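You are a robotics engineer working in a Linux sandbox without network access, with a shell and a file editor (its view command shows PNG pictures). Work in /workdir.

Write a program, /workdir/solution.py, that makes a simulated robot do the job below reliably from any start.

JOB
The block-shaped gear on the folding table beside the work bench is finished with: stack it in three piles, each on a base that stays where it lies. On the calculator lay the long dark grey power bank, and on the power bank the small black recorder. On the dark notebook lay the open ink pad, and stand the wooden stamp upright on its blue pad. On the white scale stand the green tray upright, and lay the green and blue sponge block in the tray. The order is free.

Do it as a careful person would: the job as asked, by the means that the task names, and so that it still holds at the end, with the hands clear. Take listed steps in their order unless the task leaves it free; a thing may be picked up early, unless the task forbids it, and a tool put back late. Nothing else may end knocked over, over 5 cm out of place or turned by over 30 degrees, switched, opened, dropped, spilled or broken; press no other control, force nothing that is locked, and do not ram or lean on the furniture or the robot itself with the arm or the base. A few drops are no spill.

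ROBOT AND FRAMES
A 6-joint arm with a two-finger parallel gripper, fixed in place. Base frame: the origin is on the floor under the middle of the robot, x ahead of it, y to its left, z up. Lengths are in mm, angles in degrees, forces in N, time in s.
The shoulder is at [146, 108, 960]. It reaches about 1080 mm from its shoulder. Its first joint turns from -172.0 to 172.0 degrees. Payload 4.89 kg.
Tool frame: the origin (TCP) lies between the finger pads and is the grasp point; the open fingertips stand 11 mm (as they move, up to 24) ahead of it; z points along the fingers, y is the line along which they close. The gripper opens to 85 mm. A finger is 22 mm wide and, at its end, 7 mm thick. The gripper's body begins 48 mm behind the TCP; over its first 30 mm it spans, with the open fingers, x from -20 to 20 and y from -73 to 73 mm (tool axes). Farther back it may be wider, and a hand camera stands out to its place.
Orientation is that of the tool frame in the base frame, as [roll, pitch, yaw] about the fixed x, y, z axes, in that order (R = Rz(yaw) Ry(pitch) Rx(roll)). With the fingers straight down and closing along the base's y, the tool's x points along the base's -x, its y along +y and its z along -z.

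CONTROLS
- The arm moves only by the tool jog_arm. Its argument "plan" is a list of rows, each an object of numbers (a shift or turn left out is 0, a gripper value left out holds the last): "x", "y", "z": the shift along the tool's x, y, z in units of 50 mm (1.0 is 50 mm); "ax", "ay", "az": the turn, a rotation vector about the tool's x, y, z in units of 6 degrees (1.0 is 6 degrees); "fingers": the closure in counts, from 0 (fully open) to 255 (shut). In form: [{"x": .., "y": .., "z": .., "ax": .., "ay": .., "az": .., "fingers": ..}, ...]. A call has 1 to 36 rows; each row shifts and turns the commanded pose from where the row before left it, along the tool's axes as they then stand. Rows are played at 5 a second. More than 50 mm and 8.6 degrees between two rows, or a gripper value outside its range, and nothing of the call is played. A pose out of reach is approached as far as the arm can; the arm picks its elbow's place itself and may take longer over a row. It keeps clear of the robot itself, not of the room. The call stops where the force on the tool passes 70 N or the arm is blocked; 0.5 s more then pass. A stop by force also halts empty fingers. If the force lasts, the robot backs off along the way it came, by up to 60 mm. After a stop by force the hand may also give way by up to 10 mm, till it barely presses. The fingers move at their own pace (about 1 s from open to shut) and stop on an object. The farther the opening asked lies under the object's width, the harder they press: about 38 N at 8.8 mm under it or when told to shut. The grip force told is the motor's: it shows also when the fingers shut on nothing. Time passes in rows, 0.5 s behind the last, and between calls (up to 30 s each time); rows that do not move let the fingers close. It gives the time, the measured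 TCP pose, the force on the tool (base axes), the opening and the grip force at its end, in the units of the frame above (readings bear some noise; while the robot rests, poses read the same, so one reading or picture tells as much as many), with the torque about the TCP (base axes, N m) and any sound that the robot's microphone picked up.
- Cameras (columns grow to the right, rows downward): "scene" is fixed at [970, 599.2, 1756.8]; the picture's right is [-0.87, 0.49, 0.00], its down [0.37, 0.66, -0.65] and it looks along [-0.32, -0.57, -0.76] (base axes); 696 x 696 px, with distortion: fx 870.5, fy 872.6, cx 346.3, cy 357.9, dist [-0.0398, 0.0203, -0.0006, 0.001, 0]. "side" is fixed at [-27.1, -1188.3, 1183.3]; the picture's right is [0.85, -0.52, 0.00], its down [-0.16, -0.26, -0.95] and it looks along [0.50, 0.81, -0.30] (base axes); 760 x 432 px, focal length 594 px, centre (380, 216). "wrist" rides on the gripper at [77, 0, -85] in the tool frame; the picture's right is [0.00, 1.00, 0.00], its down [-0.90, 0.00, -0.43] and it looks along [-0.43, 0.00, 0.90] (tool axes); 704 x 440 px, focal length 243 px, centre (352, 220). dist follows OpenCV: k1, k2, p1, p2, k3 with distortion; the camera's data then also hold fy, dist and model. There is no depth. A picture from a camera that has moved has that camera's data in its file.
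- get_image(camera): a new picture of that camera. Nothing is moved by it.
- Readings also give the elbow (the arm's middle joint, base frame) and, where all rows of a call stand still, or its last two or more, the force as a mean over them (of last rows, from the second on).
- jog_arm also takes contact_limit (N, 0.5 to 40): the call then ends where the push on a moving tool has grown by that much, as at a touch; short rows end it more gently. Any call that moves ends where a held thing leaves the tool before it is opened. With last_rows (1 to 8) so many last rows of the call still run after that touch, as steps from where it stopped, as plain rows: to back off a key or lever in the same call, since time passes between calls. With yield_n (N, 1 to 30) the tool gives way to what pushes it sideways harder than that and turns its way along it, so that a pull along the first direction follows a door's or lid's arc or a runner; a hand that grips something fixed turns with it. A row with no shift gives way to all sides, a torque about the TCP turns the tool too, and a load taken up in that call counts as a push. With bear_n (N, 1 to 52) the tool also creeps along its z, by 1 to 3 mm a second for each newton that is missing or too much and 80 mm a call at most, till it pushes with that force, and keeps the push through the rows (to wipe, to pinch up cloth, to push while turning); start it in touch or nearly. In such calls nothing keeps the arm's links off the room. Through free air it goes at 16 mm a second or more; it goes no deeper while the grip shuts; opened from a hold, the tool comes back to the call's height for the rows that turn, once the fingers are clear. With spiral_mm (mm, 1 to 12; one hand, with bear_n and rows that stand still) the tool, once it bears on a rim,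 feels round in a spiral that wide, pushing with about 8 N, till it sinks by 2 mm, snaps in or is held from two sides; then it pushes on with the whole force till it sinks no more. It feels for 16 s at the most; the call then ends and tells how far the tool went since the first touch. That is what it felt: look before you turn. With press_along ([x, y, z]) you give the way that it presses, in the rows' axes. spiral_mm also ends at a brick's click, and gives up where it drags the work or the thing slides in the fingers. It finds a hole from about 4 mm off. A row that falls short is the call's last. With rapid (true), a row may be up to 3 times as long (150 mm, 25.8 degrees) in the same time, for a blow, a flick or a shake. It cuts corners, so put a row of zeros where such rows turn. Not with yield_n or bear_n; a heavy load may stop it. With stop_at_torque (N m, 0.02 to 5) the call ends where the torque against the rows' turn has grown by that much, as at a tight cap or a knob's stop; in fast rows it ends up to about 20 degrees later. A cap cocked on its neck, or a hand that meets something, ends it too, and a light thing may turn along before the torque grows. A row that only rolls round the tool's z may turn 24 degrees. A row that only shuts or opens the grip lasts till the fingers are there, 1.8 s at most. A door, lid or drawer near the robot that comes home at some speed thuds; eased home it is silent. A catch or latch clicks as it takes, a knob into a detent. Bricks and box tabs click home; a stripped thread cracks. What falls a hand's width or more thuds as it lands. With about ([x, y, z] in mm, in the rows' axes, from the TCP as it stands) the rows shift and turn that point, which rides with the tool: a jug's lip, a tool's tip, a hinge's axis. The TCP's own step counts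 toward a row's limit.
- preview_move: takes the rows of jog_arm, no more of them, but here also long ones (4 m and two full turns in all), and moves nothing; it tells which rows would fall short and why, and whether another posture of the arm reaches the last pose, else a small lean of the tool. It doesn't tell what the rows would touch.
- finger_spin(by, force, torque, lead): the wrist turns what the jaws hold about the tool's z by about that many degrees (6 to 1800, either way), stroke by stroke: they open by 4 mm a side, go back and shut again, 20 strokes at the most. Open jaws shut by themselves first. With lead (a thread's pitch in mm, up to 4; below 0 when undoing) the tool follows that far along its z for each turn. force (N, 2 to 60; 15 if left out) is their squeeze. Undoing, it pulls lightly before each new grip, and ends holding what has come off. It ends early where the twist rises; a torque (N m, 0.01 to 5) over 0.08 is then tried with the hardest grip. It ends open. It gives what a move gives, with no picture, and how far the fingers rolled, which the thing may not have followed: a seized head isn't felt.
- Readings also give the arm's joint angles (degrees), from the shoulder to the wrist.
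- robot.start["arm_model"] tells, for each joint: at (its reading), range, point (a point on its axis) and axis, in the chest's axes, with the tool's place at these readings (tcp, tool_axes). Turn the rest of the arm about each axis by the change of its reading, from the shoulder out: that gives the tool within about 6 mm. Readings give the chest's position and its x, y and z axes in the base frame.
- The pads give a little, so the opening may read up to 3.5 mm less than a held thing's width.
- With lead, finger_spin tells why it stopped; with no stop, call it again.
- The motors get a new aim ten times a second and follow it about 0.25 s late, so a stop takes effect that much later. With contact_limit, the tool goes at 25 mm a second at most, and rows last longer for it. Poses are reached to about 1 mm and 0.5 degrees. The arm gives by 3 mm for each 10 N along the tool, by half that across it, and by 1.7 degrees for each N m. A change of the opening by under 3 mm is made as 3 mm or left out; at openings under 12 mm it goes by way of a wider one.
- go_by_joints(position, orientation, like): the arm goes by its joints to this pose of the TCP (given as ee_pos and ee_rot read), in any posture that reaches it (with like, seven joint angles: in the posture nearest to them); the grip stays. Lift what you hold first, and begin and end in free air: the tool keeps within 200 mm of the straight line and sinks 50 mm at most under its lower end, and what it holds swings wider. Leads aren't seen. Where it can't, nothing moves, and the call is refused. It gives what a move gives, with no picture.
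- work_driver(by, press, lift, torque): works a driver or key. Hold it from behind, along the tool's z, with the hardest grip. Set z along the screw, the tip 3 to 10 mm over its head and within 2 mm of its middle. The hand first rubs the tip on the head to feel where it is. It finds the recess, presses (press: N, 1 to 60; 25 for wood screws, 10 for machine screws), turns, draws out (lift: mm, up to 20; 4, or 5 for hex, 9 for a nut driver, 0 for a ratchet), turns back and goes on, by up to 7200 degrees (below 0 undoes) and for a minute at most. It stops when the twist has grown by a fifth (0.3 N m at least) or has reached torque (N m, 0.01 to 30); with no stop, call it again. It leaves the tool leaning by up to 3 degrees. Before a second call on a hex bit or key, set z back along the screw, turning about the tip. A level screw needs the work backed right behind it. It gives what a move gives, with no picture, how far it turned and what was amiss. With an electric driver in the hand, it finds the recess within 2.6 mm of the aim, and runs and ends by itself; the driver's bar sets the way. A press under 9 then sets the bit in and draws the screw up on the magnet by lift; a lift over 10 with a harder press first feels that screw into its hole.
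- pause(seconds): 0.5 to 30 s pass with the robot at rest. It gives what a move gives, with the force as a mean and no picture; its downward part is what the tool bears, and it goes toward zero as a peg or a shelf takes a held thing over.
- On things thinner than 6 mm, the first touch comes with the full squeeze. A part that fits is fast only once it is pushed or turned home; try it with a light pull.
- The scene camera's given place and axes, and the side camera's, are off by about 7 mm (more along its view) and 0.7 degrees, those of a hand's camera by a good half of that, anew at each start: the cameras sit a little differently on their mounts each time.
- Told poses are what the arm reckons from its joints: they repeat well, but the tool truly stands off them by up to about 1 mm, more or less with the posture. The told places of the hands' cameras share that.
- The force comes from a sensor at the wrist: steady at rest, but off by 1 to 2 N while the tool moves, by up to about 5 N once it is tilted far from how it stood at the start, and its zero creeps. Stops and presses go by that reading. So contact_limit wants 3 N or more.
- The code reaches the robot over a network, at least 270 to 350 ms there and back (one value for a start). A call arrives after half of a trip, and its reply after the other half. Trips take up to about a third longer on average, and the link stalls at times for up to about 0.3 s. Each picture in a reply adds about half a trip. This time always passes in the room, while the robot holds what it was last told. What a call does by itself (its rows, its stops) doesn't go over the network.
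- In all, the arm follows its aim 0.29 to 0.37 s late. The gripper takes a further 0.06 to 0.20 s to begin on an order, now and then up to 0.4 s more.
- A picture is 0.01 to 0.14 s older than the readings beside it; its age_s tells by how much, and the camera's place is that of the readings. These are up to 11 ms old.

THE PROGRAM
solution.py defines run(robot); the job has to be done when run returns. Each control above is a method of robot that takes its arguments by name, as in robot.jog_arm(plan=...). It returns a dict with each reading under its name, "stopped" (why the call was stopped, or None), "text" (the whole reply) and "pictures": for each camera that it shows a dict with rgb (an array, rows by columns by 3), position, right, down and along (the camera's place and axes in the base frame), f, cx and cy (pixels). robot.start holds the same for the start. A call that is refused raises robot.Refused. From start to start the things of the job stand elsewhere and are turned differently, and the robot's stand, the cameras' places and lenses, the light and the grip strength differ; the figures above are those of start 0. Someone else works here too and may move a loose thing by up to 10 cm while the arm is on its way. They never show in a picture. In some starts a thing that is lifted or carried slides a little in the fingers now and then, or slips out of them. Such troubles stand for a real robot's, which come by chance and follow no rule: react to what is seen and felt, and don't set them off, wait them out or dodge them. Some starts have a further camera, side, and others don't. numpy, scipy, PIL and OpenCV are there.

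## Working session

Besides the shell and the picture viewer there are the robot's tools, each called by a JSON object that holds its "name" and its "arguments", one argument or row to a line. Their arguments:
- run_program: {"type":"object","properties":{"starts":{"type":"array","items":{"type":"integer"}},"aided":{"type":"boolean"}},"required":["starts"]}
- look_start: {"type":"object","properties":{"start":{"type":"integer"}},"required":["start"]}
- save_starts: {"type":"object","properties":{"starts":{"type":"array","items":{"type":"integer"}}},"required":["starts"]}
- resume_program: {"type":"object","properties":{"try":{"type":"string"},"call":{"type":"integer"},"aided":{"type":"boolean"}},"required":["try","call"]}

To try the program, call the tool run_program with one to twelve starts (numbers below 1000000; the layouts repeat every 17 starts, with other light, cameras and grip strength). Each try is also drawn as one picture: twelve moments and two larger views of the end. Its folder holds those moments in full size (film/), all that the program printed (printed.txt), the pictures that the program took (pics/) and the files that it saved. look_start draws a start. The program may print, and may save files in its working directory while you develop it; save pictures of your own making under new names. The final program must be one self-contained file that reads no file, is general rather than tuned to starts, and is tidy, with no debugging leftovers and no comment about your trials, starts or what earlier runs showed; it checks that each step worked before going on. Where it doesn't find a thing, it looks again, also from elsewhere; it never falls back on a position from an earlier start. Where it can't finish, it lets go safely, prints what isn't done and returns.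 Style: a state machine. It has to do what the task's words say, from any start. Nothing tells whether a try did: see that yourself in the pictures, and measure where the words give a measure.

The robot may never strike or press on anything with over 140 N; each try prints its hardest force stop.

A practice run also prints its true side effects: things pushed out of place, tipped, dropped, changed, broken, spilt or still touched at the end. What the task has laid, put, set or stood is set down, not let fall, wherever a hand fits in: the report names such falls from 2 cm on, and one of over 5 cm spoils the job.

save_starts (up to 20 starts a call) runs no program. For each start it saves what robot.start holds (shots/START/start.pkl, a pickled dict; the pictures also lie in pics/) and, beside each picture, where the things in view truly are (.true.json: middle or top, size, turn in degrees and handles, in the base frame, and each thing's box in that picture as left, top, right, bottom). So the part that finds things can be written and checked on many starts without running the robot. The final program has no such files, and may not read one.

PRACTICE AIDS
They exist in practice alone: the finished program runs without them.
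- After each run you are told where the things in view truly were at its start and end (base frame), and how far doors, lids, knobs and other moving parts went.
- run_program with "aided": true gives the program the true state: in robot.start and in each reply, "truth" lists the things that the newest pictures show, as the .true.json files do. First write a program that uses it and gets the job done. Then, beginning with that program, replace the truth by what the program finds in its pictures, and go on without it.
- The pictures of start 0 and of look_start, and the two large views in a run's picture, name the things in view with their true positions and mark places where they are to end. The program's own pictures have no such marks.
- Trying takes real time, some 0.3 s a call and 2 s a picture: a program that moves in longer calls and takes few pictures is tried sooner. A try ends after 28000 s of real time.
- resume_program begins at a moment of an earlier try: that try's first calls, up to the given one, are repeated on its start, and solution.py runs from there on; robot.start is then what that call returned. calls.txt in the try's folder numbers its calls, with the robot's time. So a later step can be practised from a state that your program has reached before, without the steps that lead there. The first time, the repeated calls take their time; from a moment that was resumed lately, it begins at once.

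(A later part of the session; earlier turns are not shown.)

```bash
cd /workdir; cat dev/p1_geometry.py dev/p2_shapes.py dev/p3_vision.py
```

```text
"""Stacks six things on three bases: the calculator, the notebook and the scale.

The hand camera is calibrated on the fingers, and the things are found by fitting their
shapes to its pictures. Grips and routes are planned on a height map of what was found.
Lengths are in mm, angles in degrees, forces in N. A pose is a 4 x 4 matrix, and a thing's
origin is the middle of its underside.
"""
from collections import Counter, namedtuple
from enum import Enum, auto
from functools import lru_cache
from itertools import product

import cv2
import numpy as np
from scipy.interpolate import interp1d
from scipy.ndimage import maximum_filter1d
from scipy.optimize import linprog
from scipy.sparse import coo_matrix
from scipy.sparse.csgraph import dijkstra
from scipy.spatial import ConvexHull, KDTree
from scipy.spatial.transform import Rotation, Slerp


# ---------------------------------------------------------------- geometry

UP = np.array([0.0, 0.0, 1.0])


def rigid(at=(0, 0, 0), turn=(0, 0, 0)):
    """The pose with this position and this rotation vector."""
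    pose = np.eye(4)
    pose[:3, :3] = Rotation.from_rotvec(turn, degrees=True).as_matrix()
    pose[:3, 3] = at
    return pose


def inverse(pose):
    return np.linalg.inv(pose)


def apply(pose, points):
    """The points moved by a pose, or by each pose of an array of them."""
    turned = np.asarray(points, float) @ np.swapaxes(pose[..., :3, :3], -1, -2)
    return turned + (pose[:3, 3] if pose.ndim == 2 else pose[..., None, :3, 3])


def shifted(pose, by):
    return rigid(by) @ pose


def turned(pose, turn, about):
    return rigid(about, turn) @ shifted(pose, -about)


def place_of(pose):
    return pose[..., :3, 3]


def turn_of(pose):
    return Rotation.from_matrix(pose[:3, :3]).as_rotvec(degrees=True)


def tilt_of(pose):
    return np.degrees(np.arccos(np.clip(pose[2, 2], -1, 1)))


def toppled(pose):
    return tilt_of(pose) > 60


def wrap(angle):
    return (angle + 180) % 360 - 180


def length(vectors):
    return np.linalg.norm(vectors, axis=-1)


def unit(vectors):
    return vectors / (length(vectors)[..., None] + 1e-9)


def ramp(value, zero, one):
    return np.clip((value - zero) / (one - zero), 0, 1)


def grid(low, high, cell):
    """Points of a level grid that covers a box, as an array of rows by columns by 2."""
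    x, y = (np.arange(np.floor(a / cell), np.ceil(b / cell) + 1) * cell for a, b in zip(low, high))
    return np.stack(np.meshgrid(x, y), -1)


def outline(half_x, half_y, radius, z, at=(0, 0), slope=0.0):
    """Points round a rectangle with rounded corners, at height z."""
    steps = 7 if radius > 8 else 4
    angle = np.radians(np.arange(4)[:, None] * 90 + np.linspace(0, 90, steps))
    corner = np.array([[1, 1], [-1, 1], [-1, -1], [1, -1]]) * [half_x - radius, half_y - radius]
    arcs = corner[:, None] + radius * np.stack([np.cos(angle), np.sin(angle)], -1)
    flat = arcs.reshape(-1, 2) + at
    return np.c_[flat, z + slope * flat[:, 1]]


def disc(radius, z, at=(0, 0)):
    angle = np.linspace(0, 2 * np.pi, 16 + int(radius / 3), endpoint=False)
    return np.c_[at[0] + radius * np.cos(angle), at[1] + radius * np.sin(angle), 0 * angle + z]


def block(x, y, z):
    return np.array(list(product(x, y, z)), float)


def inside(polygon, points):
    """Which points lie within this convex, counter-clockwise polygon."""
    sides = np.roll(polygon, -1, 0) - polygon
    away = points[..., None, :] - polygon
    return (sides[:, 0] * away[..., 1] - sides[:, 1] * away[..., 0] >= 0).all(-1)


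# ---------------------------------------------------------------- shapes

YELLOW, DARK, WHITE, GREEN, MOSS, BLUE, SLATE, RED, WOOD, HIDDEN = range(10)
SOLID, MARK, HOLLOW = range(3)
CELL = 2.0

Part = namedtuple("Part", "kind colour points trim", defaults=[()])


def solid(colour, *outlines, trim=()):
    """A convex body spanned by these outlines; its edges may also show the trim's colours."""
    return Part(SOLID, colour, np.vstack(outlines), trim)


def mark(colour, points):
    """A flat patch of another colour on a thing's top."""
    return Part(MARK, colour, points)


def hollow(colour, *outlines):
    """A recess in a thing's top."""
    return Part(HOLLOW, colour, np.vstack(outlines))


WEDGE = 0.054

SHAPES = {
    "fan": [
        solid(WHITE, disc(107, 2), disc(107, 10), disc(50, 30))],
    "scale": [
        solid(WHITE, outline(78, 104.5, 20, 0), outline(85, 110, 20, 15), outline(84, 109, 20, 18)),
        mark(DARK, disc(9, 19, (55, -86)))],
    "calculator": [
        solid(WHITE, outline(50, 72.5, 8, 0), outline(50, 72.5, 8, 14, slope=WEDGE),
              outline(48, 71, 7, 15.7, slope=WEDGE)),
        mark(RED, outline(8.5, 6, 1, 18.5, (-34, 12.5), WEDGE)),
        mark(BLUE, outline(8.5, 6, 1, 18.5, (9.5, -54.5), WEDGE)),
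        mark(DARK, outline(16.7, 3.6, 1, 15.7, (22, 62), WEDGE))],
    "tray": [
        solid(GREEN, outline(62, 47, 14, 0), outline(73, 58, 19, 33.5), outline(73, 58, 19, 35)),
        mark(GREEN, outline(73, 58, 19, 35)),
        hollow(MOSS, outline(61, 46, 12, 4), outline(66.5, 51.5, 14, 35))],
    "ink pad": [
        solid(DARK, outline(54, 35, 3, 0, (0, 36.5)), outline(54, 35, 3, 8.5, (0, 36.5))),
        solid(DARK, outline(54, 36, 3, 0, (0, -36)), outline(54, 36, 3, 16, (0, -36))),
        hollow(DARK, outline(51, 33, 2, 4, (0, 35)), outline(51, 33, 2, 9, (0, 35))),
        hollow(DARK, outline(51, 33, 2, 14, (0, -36)), outline(51, 33, 2, 17, (0, -36))),
        mark(BLUE, outline(49.5, 31, 1, 13.5, (0, -36)))],
    "notebook": [
        solid(DARK, outline(74.5, 105, 4, 0, (2.5, 0)), outline(74.5, 105, 4, 12, (2.5, 0)))],
    "power bank": [
        solid(DARK, outline(35.5, 79, 4, 0), outline(38.5, 82, 7, 4.5), outline(38.5, 82, 7, 23),
              outline(34, 77.5, 4, 28)),
        mark(WHITE, outline(5.8, 6.8, 1, 28, (8.3, 59)))],
    "recorder": [
        solid(DARK, outline(27.5, 42.5, 3, 0), outline(29.5, 44.5, 4.5, 3),
              outline(29.5, 44.5, 4.5, 26), outline(27, 41, 3, 30)),
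        mark(WHITE, outline(9.2, 17.2, 1, 30, (16, -24)))],
    "sponge": [
        solid(SLATE, outline(32, 47, 7, 0), outline(32, 47, 7, 24.5)),
        solid(MOSS, outline(32, 47, 7, 24.5), outline(32, 47, 7, 31))],
    "stamp": [
        solid(WOOD, outline(25.7, 12.4, 1, 0), outline(25.7, 12.4, 1, 16), trim=(WHITE, RED)),
        solid(WOOD, disc(6.3, 16), disc(6.3, 34)),
        solid(WOOD, disc(6.3, 34), disc(14.3, 55), disc(12, 65), disc(4, 68))],
}

BUTTONS = {"scale": (55, -86, 19), "power bank": (25, 59, 28)}

# Turns from upright: those in which a thing may lie after a fall, and those in which it may be
# let go on the way back to upright. From its slant the recorder sinks onto its underside.
OTHER_RESTS = {"stamp": [(90, 0, 0), (0, 90, 0)], "recorder": [(0, 90, 0), (0, -90, 0)]}
HALFWAY_UP = {"stamp": [(90, 0, 0)], "recorder": [(0, 48, 0), (0, -48, 0)]}


def corners_of(parts):
    return np.vstack([part.points for part in parts])


def cloud(parts, spacing):
    """Points throughout the shape, about that far apart."""
    share = np.linspace(0, 1, 7)[:, None, None, None]
    points = np.vstack([(share * part.points[:, None] + (1 - share) * part.points).reshape(-1, 3)
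                        for part in parts])
    return points[np.unique(np.rint(points / spacing), return_index=True, axis=0)[1]]


def relief(parts, pose):
    """Grid points that the shape covers, with its lowest and highest z: (xy, low, high)."""
    corners = apply(pose, corners_of(parts))[:, :2]
    flat = grid(corners.min(0), corners.max(0), CELL).reshape(-1, 2)
    low, high = np.full(len(flat), np.inf), np.full(len(flat), -np.inf)
    for part in parts:
        if part.kind == MARK:
            continue
        planes = ConvexHull(apply(pose, part.points)).equations
        rise = np.where(abs(planes[:, 2]) < 1e-6, 1e-6, planes[:, 2])
        z = -(flat @ planes[:, :2].T + planes[:, 3]) / rise
        enters, leaves = z[:, rise < 0].max(1), z[:, rise > 0].min(1)
        hit = enters < leaves
        if part.kind == SOLID:
            low[hit], high[hit] = np.minimum(low, enters)[hit], np.maximum(high, leaves)[hit]
        elif tilt_of(pose) < 45:
            high[hit] = np.minimum(high, enters)[hit]
    covered = low < high
    return flat[covered], low[covered], high[covered]


class Terrain:
    """A height map of the table and of the things on it."""

    EXTENT = 1400

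    def __init__(self, heights):
        self.heights = heights

    @classmethod
    def of(cls, things, table_top):
        terrain = cls(np.full((int(2 * cls.EXTENT / CELL),) * 2, table_top, np.float32))
        for thing in things:
            flat, _, high = relief(thing.parts, thing.pose)
            np.maximum.at(terrain.heights, terrain.cells(flat), high)
        return terrain

    def cells(self, points):
        index = np.rint((points[..., :2] + self.EXTENT) / CELL).astype(int)
        index = np.clip(index, 0, len(self.heights) - 1)
        return index[..., 0], index[..., 1]

    def under(self, points):
        return self.heights[self.cells(points)]

    def gap(self, points):
        """How far the lowest-lying of these points is above the terrain."""
        return (points[..., 2] - self.under(points)).min(-1)

    def widened(self, margin):
        size = 2 * int(margin / CELL) + 1
        brush = cv2.getStructuringElement(cv2.MORPH_ELLIPSE, (size, size))
        return Terrain(cv2.dilate(self.heights, brush))

    def settle(self, parts, pose):
        """The pose in which the shape comes to rest when it is let down from this one."""
        flat, low, high = relief(parts, pose)
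        middle = np.average(np.c_[flat, low], 0, weights=high - low)
        away = flat - middle[:2]
        lack = self.under(middle[:2] + 0.9 * away) - low
        some = slice(None, None, 1 + len(flat) // 700)
        plane = linprog([1, 0, 0], -np.c_[np.ones(len(flat)), away][some], -lack[some],
                        bounds=[(None, None), (-1, 1), (-1, 1)]).x
        turn = np.degrees(np.arctan([plane[2], -plane[1], 0]))
        return shifted(turned(pose, turn, middle), plane[0] * UP)


# ---------------------------------------------------------------- the hand

FULL_OPENING = 85.1


def tip_reach(opening):
    """How far the fingertips stand ahead of the TCP at this opening."""
    return np.sqrt(57.15 ** 2 - (opening / 2 - 5.3) ** 2) - 32.4


def pad_shapes(opening):
    """The two finger pads in the tool frame."""
    plate = outline(11, 18.75, 3.5, 0, (0, tip_reach(opening) - 18.75))[:, [0, 2, 1]]
    return [solid(DARK, *(plate + (0, side * (opening / 2 + y), 0) for y in (0, 7)))
            for side in (-1, 1)]


def linkage_shapes(opening):
    """The palm and the links behind the pads."""
    inner, tip = opening / 2, tip_reach(opening)
    parts = [solid(DARK, block((-15, 15), (-15, 15), [-50]), block((-15, 15), (-30, 30), [-75]))]
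    for side in (-1, 1):
        def slab(half_x, y, z):
            return block((-half_x, half_x), side * np.array(y), z)
        parts += [solid(DARK, slab(8, [inner + 7], [tip - 8]),
                        slab(8, [inner + 7, inner + 13], [tip - 16, tip - 45])),
                  solid(DARK, slab(20, [inner + 7, inner + 17], [tip - 42, tip - 50]),
                        slab(20, [5, 20], [-80])),
                  solid(DARK, slab(14, [inner + 10, inner + 34], [tip - 46]),
                        slab(14, [25, 70], [-90]))]
    return parts


HOUSINGS = [solid(DARK, block((40, 100), (-25, 25), (-110, -70))),
            solid(DARK, block((-57, -35), (-25, 25), (-118, -80))),
            solid(DARK, block((-40, 40), (-40, 40), (-190, -95)))]

HAND_HULL = corners_of(HOUSINGS + linkage_shapes(FULL_OPENING))


@lru_cache
def hand_points(opening, spacing):
    """Points all over the hand in the tool frame, densest at the fingers' ends."""
    pads, links = pad_shapes(opening), linkage_shapes(opening)
    fingers = cloud(pads + links, spacing / 4)
    return np.vstack([fingers[fingers[:, 2] > tip_reach(opening) - 20],
                      cloud(pads + links + HOUSINGS, spacing)])


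# ---------------------------------------------------------------- pictures

Rim = namedtuple("Rim", "points pixels normals colours alike")


def classify(rgb):
    """How well each pixel fits each colour, from 0 to 1, in the order of the colours."""
    smooth = cv2.GaussianBlur(rgb.astype(np.float32) / 255, (0, 0), 0.8)
    hsv = cv2.cvtColor(smooth, cv2.COLOR_RGB2HSV)
    hue, sat, val = cv2.split(hsv)
    hue = np.where(hue > 320, hue - 360, hue)

    def band(a, b, c, d):
        return np.minimum(ramp(hue, a, b), ramp(hue, d, c))

    yellow = band(30, 36, 58, 68) * ramp(sat, 0.28, 0.42) * ramp(val, 0.2, 0.35)
    green = band(70, 95, 175, 195) * ramp(sat, 0.12, 0.25) * ramp(val, 0.08, 0.16)
    blue = band(195, 208, 235, 250) * ramp(sat, 0.3, 0.45) * ramp(val, 0.2, 0.35)
    slate = band(180, 200, 245, 270) * ramp(sat, 0.08, 0.22) * ramp(val, 0.12, 0.25)
    red = band(-30, -15, 8, 18) * ramp(sat, 0.2, 0.35) * ramp(val, 0.35, 0.5)
    white = ramp(sat, 0.38, 0.26) * ramp(val, 0.5, 0.75) * (1 - green)
    dark = ramp(sat * val, 0.28, 0.16) * ramp(val, 0.9, 0.6) * (1 - green) * (1 - blue)
    table = yellow * ramp(sat, 0.4, 0.5) > 0.5
    table_hue, table_sat, table_val = np.median(hsv[table], 0) if table.any() else (44, 0.6, 0.8)
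    wood = (ramp(table_hue - hue - 7 * sat / table_sat, -1, 3) * ramp(hue, -10, 10)
            * ramp(sat, 0.05, 0.14) * ramp(val, 0.2, 0.35))
    bright = val / table_val
    colours = (yellow * (1 - wood), dark, white, green * ramp(bright, 0.1, 0.6),
               green * ramp(bright, 0.9, 0.65), blue, slate, red, wood)
    return np.array(colours, np.float32)


def sample(image, pixels):
    """The image's values at these pixels, an array of rows by columns by 2."""
    return cv2.remap(image, pixels.astype(np.float32), None, cv2.INTER_LINEAR)


def label_at(labels, pixels):
    index = np.rint(np.clip(pixels, 0, np.array(labels.shape[::-1]) - 1)).astype(int)
    return labels[index[..., 1], index[..., 0]]


def explained(backdrop, pixels, normals):
    """Which of these pixels lie on an edge that the backdrop has by itself."""
    before, at, after = (label_at(backdrop, pixels + by * normals) for by in (-2.5, 0, 2.5))
    return (before != at) | (at != after)


class View:
    """A picture with its camera's pose and the colours of its pixels."""

    def __init__(self, picture, mount=np.eye(4), tool=None, opening=FULL_OPENING):
        told = rigid(picture["position"])
        axes = np.stack([picture[name] for name in ("right", "down", "along")], 1)
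        told[:3, :3] = Rotation.from_matrix(axes).as_matrix()
        self.camera = told @ mount
        self.to_camera, self.eye = inverse(self.camera), place_of(self.camera)
        self.focus = np.array([picture["f"], picture.get("fy", picture["f"])])
        self.middle = np.array([picture["cx"], picture["cy"]]) - 0.5
        rgb = np.asarray(picture["rgb"])
        self.colours = classify(rgb)
        lab = cv2.cvtColor(rgb.astype(np.float32) / 255, cv2.COLOR_RGB2Lab)
        self.lab = cv2.GaussianBlur(lab, (0, 0), 0.7)
        self.blank = np.full(rgb.shape[:2], HIDDEN, np.uint8)
        self.blank[2:-2, 2:-2] = DARK
        if tool is not None:
            self.paint(self.blank, pad_shapes(opening) + linkage_shapes(opening), tool, HIDDEN)

    def project(self, points):
        local = apply(self.to_camera, points)
        return local[..., :2] / np.maximum(local[..., 2:], 1) * self.focus + self.middle

    def pixels_for(self, millimetres, pose):
        """How many pixels that length spans at this pose, but no fewer than edges need."""
        return max(2.5, millimetres * self.focus[0] / length(place_of(pose) - self.eye))

    def in_front(self, points):
        """Corners of what remains of a convex body once all behind the lens is cut off."""
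        depth = apply(self.to_camera, points)[:, 2:] - 10
        ahead = depth[:, 0] > 0
        share = depth[ahead, None] / (depth[ahead, None] - depth[~ahead])
        cuts = points[ahead, None] * (1 - share) + points[~ahead] * share
        return np.vstack([points[ahead], cuts.reshape(-1, 3)])

    def paint(self, labels, parts, pose, colour=None):
        """Draws the parts into a picture of labels; what is hidden gets a small margin."""
        for part in parts:
            points = self.in_front(apply(pose, part.points))
            if len(points):
                polygon = cv2.convexHull(np.rint(self.project(points)).astype(np.int32))
                cv2.fillConvexPoly(labels, polygon, part.colour if colour is None else colour)
                if colour == HIDDEN:
                    cv2.polylines(labels, [polygon], True, HIDDEN, 5)

    def contour(self, corners):
        """A convex body's outline: its polygon, and points and normals all along it."""
        pixels = self.project(corners)
        hull = cv2.convexHull(pixels.astype(np.float32), returnPoints=False)[:, 0]
        following = np.roll(hull, -1)
        sides = pixels[following] - pixels[hull]
        spans = length(sides) + 1e-6
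        ends = np.cumsum(spans)
        along = np.linspace(0, ends[-1], int(np.clip(ends[-1] / 4, 8, 160)), False)
        side = np.searchsorted(ends, along, "right")
        share = ((ends[side] - along) / spans[side])[:, None]
        points = corners[hull[side]] * share + corners[following[side]] * (1 - share)
        return pixels[hull], points, unit(sides[side][:, ::-1] * [1, -1])

    def rim(self, parts, pose, backdrop):
        """The points of the shape's outline that should show, and their share of all."""
        facing = unit(self.eye - place_of(pose)) @ pose[:3, 2] > 0.3
        parts = [part for part in parts if part.kind == SOLID or part.kind == MARK and facing]
        contours = [self.contour(apply(pose, part.points)) for part in parts]
        body_colours = [part.colour for part in parts if part.kind == SOLID]
        pieces = []
        for part, (own, points, normals) in zip(parts, contours):
            pixels, free = self.project(points), np.ones(len(points), bool)
            for other, (polygon, _, _) in zip(parts, contours):
                if polygon is not own and part.kind == other.kind == SOLID:
                    free &= ~inside(polygon, pixels + 1.5 * normals)
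            colours = np.zeros((len(points), len(self.colours)), bool)
            colours[:, [*body_colours, *part.trim] if part.kind == SOLID else part.colour] = True
            alike = np.isin(label_at(backdrop, pixels + 2 * normals), body_colours)
            alike &= part.kind == SOLID
            pieces.append([column[free] for column in (points, pixels, normals, colours, alike)])
        whole = Rim(*map(np.concatenate, zip(*pieces)))
        shown = label_at(backdrop, whole.pixels) != HIDDEN
        return Rim(*(column[shown] for column in whole)), shown.mean()

    def edges(self, rim, span, backdrop):
        """The best edge within span pixels across each point of the rim: (offset, strength)."""
        steps = np.arange(-round(span) - 3, round(span) + 3.5, 0.5)
        lines = rim.pixels[:, None] + steps[:, None] * rim.normals[:, None]
        lab = sample(self.lab, lines)
        fits = np.zeros(lines.shape[:2], np.float32)
        for colour in np.flatnonzero(rim.colours.any(0)):
            fits = np.maximum(fits, sample(self.colours[colour], lines) * rim.colours[:, [colour]])
        contrast = length(lab[:, 7:-3] - lab[:, 3:-7])
        peak = np.zeros(contrast.shape, bool)
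        middle = contrast[:, 1:-1]
        peak[:, 1:-1] = (middle >= contrast[:, :-2]) & (middle > contrast[:, 2:])
        inner, outer = fits[:, :-10], abs(fits[:, 10:] - rim.alike[:, None])
        strength = peak * contrast / (contrast + 6) * (0.3 + 0.7 * inner) * (1 - 0.6 * outer)
        strength *= 1 - 0.7 * explained(backdrop, lines[:, 5:-5], rim.normals[:, None])
        offsets = steps[5:-5]
        best = np.argmax(strength * np.exp(-0.5 * (offsets / span) ** 2), 1)
        best, rows = np.clip(best, 1, len(offsets) - 2), np.arange(len(best))
        before, at, after = (contrast[rows, best + k] for k in (-1, 0, 1))
        between = np.clip((after - before) / (2 * (2 * at - before - after) + 1e-6), -1, 1)
        return offsets[best] + between / 2, strength[rows, best]


# ---------------------------------------------------------------- fitting shapes

# A sight is a view with its backdrop: the colours expected behind the thing that is sought.
Sight = namedtuple("Sight", "view backdrop")

# How far a fit may shift along and turn about each axis of the base frame.
FLAT = np.array([20, 20, 1e-3, 1e-3, 1e-3, 15])
LOOSE = np.array([20, 20, 10, 10, 10, 15])
UNTURNED = np.array([5, 5, 5, 1e-3, 1e-3, 1e-3])

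WIDE, NARROW = (18, 12, 8, 5), (8, 5, 3, 2, 1)


def fit(parts, pose, sights, freedom, spans):
    """Moves the pose till the shape's outline lies on edges, sought in narrowing spans."""
    moved = np.zeros(6)
    for span in spans:
        slopes, offsets, strengths = [np.zeros((0, 6))], [[]], [[]]
        for view, backdrop in sights:
            rim, _ = view.rim(parts, pose, backdrop)
            if len(rim.points):
                shifts = view.project(rim.points[:, None] + np.eye(3)) - rim.pixels[:, None]
                across = (shifts * rim.normals[:, None]).sum(2)
                turning = np.radians(np.cross(rim.points - place_of(pose), across))
                offset, strength = view.edges(rim, view.pixels_for(span, pose), backdrop)
                slopes.append(np.c_[across, turning])
                offsets.append(offset)
                strengths.append(strength)
        slopes, offsets, strengths = map(np.concatenate, (slopes, offsets, strengths))
        step, scale = np.zeros(6), sights[0].view.pixels_for(span, pose)
        for _ in range(4):
            weighted = slopes.T * strengths / (1 + ((offsets - slopes @ step) / scale) ** 2)
            step = np.linalg.solve(weighted @ slopes + np.diag(freedom ** -2.0),
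                                   weighted @ offsets - moved * freedom ** -2.0)
            scale = max(scale / 2, 0.7)
        pose = shifted(turned(pose, step[3:], place_of(pose)), step[:3])
        moved += step
    return pose


def support(parts, pose, sights):
    """How well edges bear the pose out, from 0 to 1, and the best share of it in sight."""
    found, sought, best_share = 0.0, 3.0, 0.0
    for view, backdrop in sights:
        rim, share = view.rim(parts, pose, backdrop)
        if len(rim.points):
            span = view.pixels_for(1.5, pose)
            offsets, strength = view.edges(rim, 1.5 * span, backdrop)
            faint = rim.alike | explained(backdrop, rim.pixels, rim.normals)
            weights = np.where(faint, 0.25, 1)
            found += weights @ (strength * np.exp(-0.5 * (offsets / span) ** 2))
            sought += weights.sum()
            best_share = max(best_share, share)
    return found / sought, best_share


def measure_mount(pictures, tool):
    """The hand camera's shift on its mount, from where it sees the open finger pads."""
    brightest = np.max([picture["rgb"] for picture in pictures], 0)
    view = View({**pictures[0], "rgb": brightest})
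    view.colours[DARK] = ramp(view.lab[..., 0], 60, 35)
    seen_at = tool
    for spans in ((10, 7, 5, 3), (2, 1, 1)):
        backdrop = np.full_like(view.blank, YELLOW)
        view.paint(backdrop, linkage_shapes(FULL_OPENING), seen_at, HIDDEN)
        seen_at = fit(pad_shapes(FULL_OPENING), seen_at, [Sight(view, backdrop)], UNTURNED, spans)
    return view.to_camera @ tool @ inverse(seen_at) @ view.camera


def overhead(sights, flat, z, colour):
    """A colour's map on a level grid: positive where it is seen and not accounted for."""
    points = np.dstack([flat, np.full(flat.shape[:2], z)])
    total, weights = 0.0, 1e-4
    for view, backdrop in sights:
        pixels = view.project(points)
        behind = label_at(backdrop, pixels)
        weight = (behind != HIDDEN) * unit(view.eye - points)[..., 2] ** 6
        value = sample(view.colours[colour], pixels) - 0.4
        total += weight * np.where(behind == colour, np.minimum(value, 0), value)
        weights += weight
    return (total / weights).astype(np.float32)


def stencils(parts, pose, cell):
    """Weights for each colour of the shape as seen from above, with a negative ring round it."""
    half = int(length(apply(pose, corners_of(parts))[:, :2]).max() / cell) + 5
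    labels = np.full((2 * half + 1,) * 2, HIDDEN, np.uint8)
    drawn = [part for part in parts if part.kind == SOLID or part.kind == MARK and pose[2, 2] > 0.9]
    for part in sorted(drawn, key=lambda part: (part.kind, apply(pose, part.points)[:, 2].max())):
        polygon = np.rint(apply(pose, part.points)[:, :2] / cell * 0.95 + half).astype(np.int32)
        cv2.fillConvexPoly(labels, cv2.convexHull(polygon), part.colour)
    body = (labels != HIDDEN).astype(np.uint8)
    ring = cv2.dilate(body, np.ones((7, 7))) - cv2.dilate(body, np.ones((3, 3)))
    areas = Counter(labels[labels != HIDDEN].tolist())
    weights = {colour: (labels == colour) / np.sqrt(area * body.sum())
               for colour, area in areas.items()}
    weights[max(areas, key=areas.get)] -= 0.7 * ring / ring.sum()
    return weights


def likely_poses(parts, rest, sights, flat, level, allowed):
    """Poses at which the colours match the shape best, lying that way up at that level."""
    cell = flat[0, 1, 0] - flat[0, 0, 0]
    corners = apply(rest, corners_of(parts))
    rest = shifted(rest, -(corners.min(0) + corners.max(0)) / 2)
    height = np.ptp(corners[:, 2])
    maps = {part.colour: overhead(sights, flat, level + min(height, 30), part.colour)
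            for part in parts}
    lyings = [rigid(turn=yaw * UP) @ rest for yaw in range(0, 360, 12)]
    match = np.array([sum(cv2.filter2D(maps[colour], -1, weights, borderType=cv2.BORDER_CONSTANT)
                          for colour, weights in stencils(parts, lying, cell).items())
                      for lying in lyings])
    match[:, ~allowed] = -1
    poses = []
    for _ in range(4):
        turn, row, column = np.unravel_index(match.argmax(), match.shape)
        poses.append(shifted(lyings[turn], (*flat[row, column], level + height / 2)))
        for near in np.arange(turn - 2, turn + 3) % len(lyings):
            match[near, length(flat - flat[row, column]) < 25] = -1
    return poses
```

```bash
cd /workdir; cat dev/p4_world.py dev/p5_arm.py
```

```text
# ---------------------------------------------------------------- the job

# A grip closes along the thing's y, turned by one of the yaws. The pads hold at (out, height),
# depth behind their tips and slanted like the faces they hold. The tool may lean about the
# closing line, slide along the pads and be drawn back. squeeze is the opening asked to hold.
Grip = namedtuple("Grip", "yaws out height depth slant width squeeze openings leans slides backs")

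GRIPS = {
    "power bank": [Grip([90], 0, 17, 11, 0, 78, 68, [85], [0, 15, 30], [0, 15], [0, 4, 8])],
    "recorder": [Grip([90], 0, 18, 11, 0, 60, 50, [76, 69], [0, 15, 30], [0, 15], [0, 4, 9]),
                 Grip([90, 270], -20, 15, 11, 90, 30, 20, [56, 44], [0, 15], [0, 15], [0, 4])],
    "sponge": [Grip([90], 0, 20, 8, 0, 52, 46, [77, 69], [0, 15, 30], [0, 12], [0, 4, 7])],
    "ink pad": [Grip([0], -35.5, 11, 5, 0, 72.5, 62, [85, 81], [0], [0, 12, 24], [0])],
    "stamp": [Grip(range(0, 180, 30), 0, 55, 17, 0, 28, 18, [52, 40], [0, 20, 45, 60, 70], [0],
                   [0, 4, 8])],
    "tray": [Grip([0, 180], 51, 24, 11, -10, 3, 0, [26, 16], [0, 15], [0, 20], [0, 5]),
             Grip([90, 270], 66, 24, 11, -10, 3, 0, [26, 16], [0, 15], [0, 15], [0, 5])],
}

# The thing goes onto the seat, a pose on its base, at one of the offsets, and is to lie
# within the area, given by its half sizes.
Step = namedtuple("Step", "thing base seat area offsets")

STEPS = [
    Step("power bank", "calculator", rigid((0, 0, 15.7), (3.1, 0, 0)), (55, 102), [(0, 0)]),
    Step("recorder", "power bank", rigid((0, -12, 28)), (44, 65), [(0, 0)]),
    Step("sponge", "tray", rigid((0, 0, 4)), (68, 53), [(0, 0)]),
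    Step("ink pad", "notebook", rigid((2.5, 0, 12)), (85, 112),
         list(product((0, -14, 14), (0, -14, 14, -28, 28)))),
    Step("stamp", "ink pad", rigid((0, -36, 14)), (49, 30.5), [(0, 0), (-14, 0), (14, 0)]),
    Step("tray", "scale", rigid((0, 18, 18)), (88, 88), [(0, 0)]),
]


def slack(step, on_seat):
    """How far within the area the thing stays at this pose, given from the seat."""
    corners = apply(on_seat, corners_of(SHAPES[step.thing]))
    return (step.area - abs(corners[:, :2])).min()


# ---------------------------------------------------------------- the room

CLEAR, CERTAIN, LIKELY, UNLIKELY = 0.7, 0.55, 0.36, 0.27
CLEARLY_BETTER = 0.16
CLOSE_LOOK = 330
LEVELS = (0, 18, 36)
FAN_HEAD_HEIGHT, FAN_HEAD_RADIUS = 265, 142

Finding = namedtuple("Finding", "support share pose")


def merit(finding):
    return finding.support * ramp(finding.share, 0.2, 0.5)


class Table:
    """The yellow table top: a rectangle that is found in pictures."""

    def __init__(self, views, top):
        cell = 5.0
        flat = grid((0, -1300), (1400, 1300), cell)
        sights = [Sight(view, view.blank) for view in views]
        yellow = (overhead(sights, flat, top, YELLOW) > 0.1).astype(np.uint8)
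        yellow = cv2.morphologyEx(yellow, cv2.MORPH_OPEN, np.ones((3, 3)))
        _, patches = cv2.connectedComponents(cv2.dilate(yellow, np.ones((9, 9))))
        nearness = yellow * ramp(length(flat), 1300, 700)
        patch = np.bincount(patches.ravel(), nearness.ravel()).argmax()
        middle, size, yaw = cv2.minAreaRect(flat[(patches == patch) & (yellow > 0)].astype("f4"))
        self.top, self.half = top, np.array(size) / 2
        self.pose = rigid((*middle, top), yaw * UP)
        self.parts = [solid(YELLOW, block(*np.outer(self.half, (-1, 1)), [0]))]

    def margin(self, points):
        """How far these points are within the table's edge."""
        local = (points[..., :2] - self.pose[:2, 3]) @ self.pose[:2, :2]
        return (self.half - abs(local)).min(-1)

    def grid(self, cell):
        corners = apply(self.pose, corners_of(self.parts))[:, :2]
        return grid(corners.min(0) - 100, corners.max(0) + 100, cell)


class Thing:
    """A thing's last pose, from how near and how well it was seen, and if it has gone since."""

    def __init__(self, name):
        self.name, self.parts = name, SHAPES[name]
        self.pose, self.seen_from, self.support, self.missing = None, np.inf, 1.0, True

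    @property
    def corners(self):
        return apply(self.pose, corners_of(self.parts))

    @property
    def middle(self):
        return (self.corners.min(0) + self.corners.max(0)) / 2

    def carries(self, other):
        """Whether the other thing lies on this one."""
        footprint = cv2.convexHull(self.corners[:, :2].astype(np.float32))[:, 0]
        return (other.corners[:, 2].min() > self.corners[:, 2].min() + 2
                and inside(footprint, other.middle[:2]))


class Room:
    """The table and the things on it, as the pictures show them."""

    def __init__(self, table):
        self.table, self.held = table, []
        self.things = {name: Thing(name) for name in SHAPES}

    def others(self, *things):
        """All things with a known pose but these."""
        return [other for other in self.things.values()
                if other.pose is not None and other not in things]

    def things_of(self, step):
        return self.things[step.thing], self.things[step.base]

    def is_done(self, step):
        thing, base = self.things_of(step)
        if thing.missing or base.missing:
            return False
        on_seat = inverse(base.pose @ step.seat) @ thing.pose
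        return slack(step, on_seat) > 0 and tilt_of(on_seat) < 8 and abs(on_seat[2, 3]) < 7

    def riders(self, thing):
        if thing.pose is None:
            return []
        return [other for other in self.others(thing, *self.held) if thing.carries(other)]

    def terrain(self, *without):
        return Terrain.of(self.others(*without, *self.held), self.table.top)

    def fan_head(self):
        fan = self.things["fan"].pose
        return None if fan is None else place_of(fan) + FAN_HEAD_HEIGHT * UP

    def sights(self, thing, views, top):
        """The views with their backdrops for a thing whose top is at about that height."""
        others = [other for other in self.others(thing) if not other.missing]
        others.sort(key=lambda other: other.corners[:, 2].max())
        sights = []
        for view in views:
            backdrop = view.blank.copy()
            view.paint(backdrop, self.table.parts, self.table.pose)
            for other in others:
                hides = other in self.held or other.corners[:, 2].max() > top + 5
                view.paint(backdrop, other.parts, other.pose, HIDDEN if hides else None)
            backdrop[view.blank == HIDDEN] = HIDDEN
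            sights.append(Sight(view, backdrop))
        return sights

    def judge(self, thing, pose, views, freedom, spans):
        """Fits the thing to the views, beginning at this pose."""
        sights = self.sights(thing, views, apply(pose, corners_of(thing.parts))[:, 2].max())
        pose = fit(thing.parts, pose, sights, freedom, spans)
        return Finding(*support(thing.parts, pose, sights), pose)

    def polish(self, thing, finding, views, margin):
        """This finding, unless a fit that begins a little aside beats it by the margin."""
        if finding.support > CLEAR:
            return finding
        pose, swing = finding.pose, np.degrees(22 / length(corners_of(thing.parts)[:, :2]).max())
        starts = [shifted(pose, by) for by in disc(9, 0)[::3]]
        starts += [turned(pose, share * swing * UP, place_of(pose)) for share in (-1, 1, 2)]
        rivals = [self.judge(thing, start, views, FLAT, NARROW) for start in starts]
        return max([finding] + rivals,
                   key=lambda one: one.support * one.share + margin * (one is finding))

    def note(self, thing, finding, views):
        """Takes the pose as the thing's; if it has moved, its riders have gone with it."""
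        pose = finding.pose
        if thing.pose is not None and length(place_of(pose) - place_of(thing.pose)) > 12:
            for rider in self.riders(thing):
                rider.pose, rider.seen_from = pose @ inverse(thing.pose) @ rider.pose, np.inf
        thing.pose, thing.support, thing.missing = pose, finding.support, False
        thing.seen_from = min(length(view.eye - thing.middle) for view in views)

    def candidates(self, thing, views, near):
        """Groups of rough poses for the thing: upright, on its base, and other ways up."""
        flat, sights = self.table.grid(4.0), self.sights(thing, views, np.inf)
        allowed = self.table.margin(flat) > 0
        if near:
            allowed &= length(flat - thing.middle[:2]) < 150
        for level in self.table.top + np.array(LEVELS):
            yield likely_poses(thing.parts, rigid(), sights, flat, level, allowed)
        for step in STEPS:
            base = self.things[step.base]
            if step.thing == thing.name and not base.missing:
                yield [base.pose @ step.seat @ rigid(turn=yaw * UP) for yaw in range(0, 360, 30)]
        for turn, level in product(OTHER_RESTS.get(thing.name, []), LEVELS[:2]):
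            rest = rigid(turn=turn)
            yield likely_poses(thing.parts, rest, sights, flat, self.table.top + level, allowed)

    def search(self, thing, views, near):
        """The best finding of the thing near its last place or all over the table."""
        terrain = self.terrain(thing, *self.riders(thing))

        def at_rest(pose):
            for spans in (WIDE, NARROW):
                finding = self.judge(thing, terrain.settle(thing.parts, pose), views, FLAT, spans)
                pose = finding.pose
            on_table = self.table.margin(apply(pose, corners_of(thing.parts)).mean(0)) > 0
            return finding._replace(support=finding.support * on_table)

        findings = [at_rest(thing.pose)] if near else []
        for poses in self.candidates(thing, views, near):
            findings += map(at_rest, poses)
            findings.sort(key=merit, reverse=True)
            if merit(findings[0]) > CERTAIN and not toppled(findings[0].pose):
                break
        best = self.polish(thing, findings[0], views, 0)
        if near and len(views) > 1 and (best.support < CERTAIN or tilt_of(best.pose) > 5):
            for start in findings[:3]:
                leaning = self.judge(thing, start.pose, views, LOOSE, WIDE + NARROW)
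                if length(leaning.pose[2, :3] - start.pose[2, :3]) > 0.07:
                    best = max(best, leaning._replace(support=leaning.support - 0.04), key=merit)
        return best

    def find(self, thing, views, near):
        """Seeks the thing and notes where it is, or may be; tells how sure that is."""
        best = self.search(thing, views, near)
        thing.missing = True
        if merit(best) > LIKELY:
            self.note(thing, best, views)
        elif thing.pose is None or not near and merit(best) > UNLIKELY:
            thing.pose = best.pose
        return merit(best)

    def refit(self, thing, view):
        """The finding of the thing close to where it is thought to be."""
        finding = self.judge(thing, thing.pose, [view], FLAT, NARROW)
        rough = CLOSE_LOOK < thing.seen_from < np.inf
        return self.polish(thing, finding, [view], 0 if rough else CLEARLY_BETTER)

    def confirm(self, thing, view):
        """Checks that the thing is where it was, and follows it if it is seen to have moved."""
        finding = self.refit(thing, view)
        if finding.support < CERTAIN:
            rival = self.search(thing, [view], near=True)
            if merit(rival) > max(finding.support + CLEARLY_BETTER, LIKELY):
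                finding = rival
        thing.missing = True
        if finding.support > np.clip(0.7 * thing.support, 0.8 * UNLIKELY, UNLIKELY):
            self.note(thing, finding, [view])

    def update(self, view, focus=None):
        """Confirms the thing in focus and checks each other thing that the view shows well."""
        if focus and not focus.missing:
            self.confirm(focus, view)
        for thing in sorted(self.others(focus, *self.held), key=lambda thing: -thing.middle[2]):
            sightline = view.eye - thing.middle
            if thing.missing or length(sightline) > 420 or unit(sightline)[2] < 0.72:
                continue
            before = self.judge(thing, thing.pose, [view], FLAT, ())
            if before.share < 0.45:
                continue
            after = self.refit(thing, view)
            clearer = after.share > 0.7 and length(sightline) < thing.seen_from
            if after.support > LIKELY and (clearer or after.support > before.support + 0.25):
                self.note(thing, after, [view])
            elif after.support < UNLIKELY and not self.riders(thing):
                thing.missing = True


# ---------------------------------------------------------------- the arm

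DOWN = rigid(turn=(0, 180, 0))
CAMERA_ON_TOOL = np.array([77.0, 0.0, -85.0])

Posture = namedtuple("Posture", "heading reach roll bend wrist")


def tool_poses(coordinates):
    """Tool poses from rows of x, y, z, yaw and the lean about x and y."""
    rows = np.reshape(coordinates, (-1, 6))
    yaw = Rotation.from_rotvec(rows[:, 3:4] * UP, degrees=True)
    lean = Rotation.from_rotvec(np.c_[rows[:, 4:], np.zeros(len(rows))], degrees=True)
    poses = np.tile(np.eye(4), (len(rows), 1, 1))
    poses[:, :3, :3], poses[:, :3, 3] = (lean * yaw).as_matrix() @ DOWN[:3, :3], rows[:, :3]
    return poses.reshape(*np.shape(coordinates)[:-1], 4, 4)


def evenly(spans):
    """The times at which these spans begin and end, and even ticks at most 1 apart."""
    times = np.r_[0, np.cumsum(spans + 1e-6)]
    return times, np.linspace(0, times[-1], int(times[-1]) + 2)


def paced(poses, step):
    """Evenly spaced poses along a line of them, at most a step or 7 degrees apart."""
    places, turns = place_of(poses), Rotation.from_matrix(poses[:, :3, :3])
    angles = np.degrees((turns[1:] * turns[:-1].inv()).magnitude())
    times, ticks = evenly(np.maximum(length(np.diff(places, axis=0)) / step, angles / 7))
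    return list(map(rigid, interp1d(times, places, axis=0)(ticks),
                    Slerp(times, turns)(ticks).as_rotvec(degrees=True)))


class Arm:
    """Moves the robot and keeps its latest readings."""

    def __init__(self, robot):
        self.robot, self.reading = robot, robot.start
        self.shoulder = np.add(robot.start["chest position"], robot.start["arm_model"]["point"][0])

    @property
    def tool(self):
        turn = Rotation.from_euler("xyz", self.reading["ee_rot"], degrees=True)
        return rigid(self.reading["ee_pos"], turn.as_rotvec(degrees=True))

    @property
    def opening(self):
        return min(self.reading["width"], FULL_OPENING)

    def posture(self, tools):
        """How the arm stands for these tool poses, with points along its wrist."""
        axis = tools[..., :3, 2]
        centre = place_of(tools) - 242 * axis
        out = centre - self.shoulder
        heading = (np.arctan2(out[..., 1], out[..., 0])
                   - np.arcsin(np.minimum(134 / length(out[..., :2]), 1)))
        left = np.stack([-np.sin(heading), np.cos(heading), 0 * heading], -1)
        link = unit(np.cross(left, axis))
        joint = centre + 100 * link
        roll = np.arctan2((link * tools[..., :3, 1]).sum(-1), (link * tools[..., :3, 0]).sum(-1))
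        wrist = [centre + 60 * axis, centre, centre - 50 * axis]
        wrist += [joint - offset * left for offset in (0, 65, 127, 160)]
        return Posture(np.degrees(heading), length(joint - 134 * left - self.shoulder),
                       np.degrees(roll), abs((axis * left).sum(-1)), np.stack(wrist, -2))

    def coordinates(self, tool):
        """The inverse of tool_poses, with the yaw that the last joint reaches."""
        sine = np.cross(-UP, tool[:3, 2])
        lean = unit(sine) * np.degrees(np.arctan2(length(sine), -tool[2, 2]))
        yaw = turn_of(rigid(turn=-lean) @ tool @ DOWN)[2]
        heading = self.posture(tool).heading
        return np.array([*place_of(tool), heading + wrap(yaw - heading), *lean[:2]])

    def move(self, *poses, step, **options):
        """Moves through these poses, a step a row; tells whether nothing stopped the arm."""
        poses, rows = paced(np.array([self.tool, *poses]), step), []
        for before, after in zip(poses, poses[1:]):
            change = inverse(before) @ after
            values = np.r_[place_of(change) / 50, turn_of(change) / 6].tolist()
            rows.append(dict(zip(("x", "y", "z", "ax", "ay", "az"), values)))
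        return all(self.jog(rows[first:first + 36], **options) for first in range(0, len(rows), 36))

    def jog(self, rows, **options):
        try:
            self.reading = self.robot.jog_arm(plan=rows, **options)
        except self.robot.Refused as refusal:
            print("A move was refused:", refusal)
            return False
        return not self.reading["stopped"]

    def set_opening(self, opening):
        if abs(opening - self.opening) > 0.8:
            self.jog([{"fingers": round(255 * (1 - opening / FULL_OPENING))}])

    @property
    def holding(self):
        """Whether the fingers press on something that is between them."""
        return (self.reading["grasp_force"] > 1.5 and self.opening > 1.2
                and "left the tool" not in (self.reading["stopped"] or ""))

    def picture(self):
        return self.robot.get_image(camera="wrist")["pictures"]["wrist"]
```

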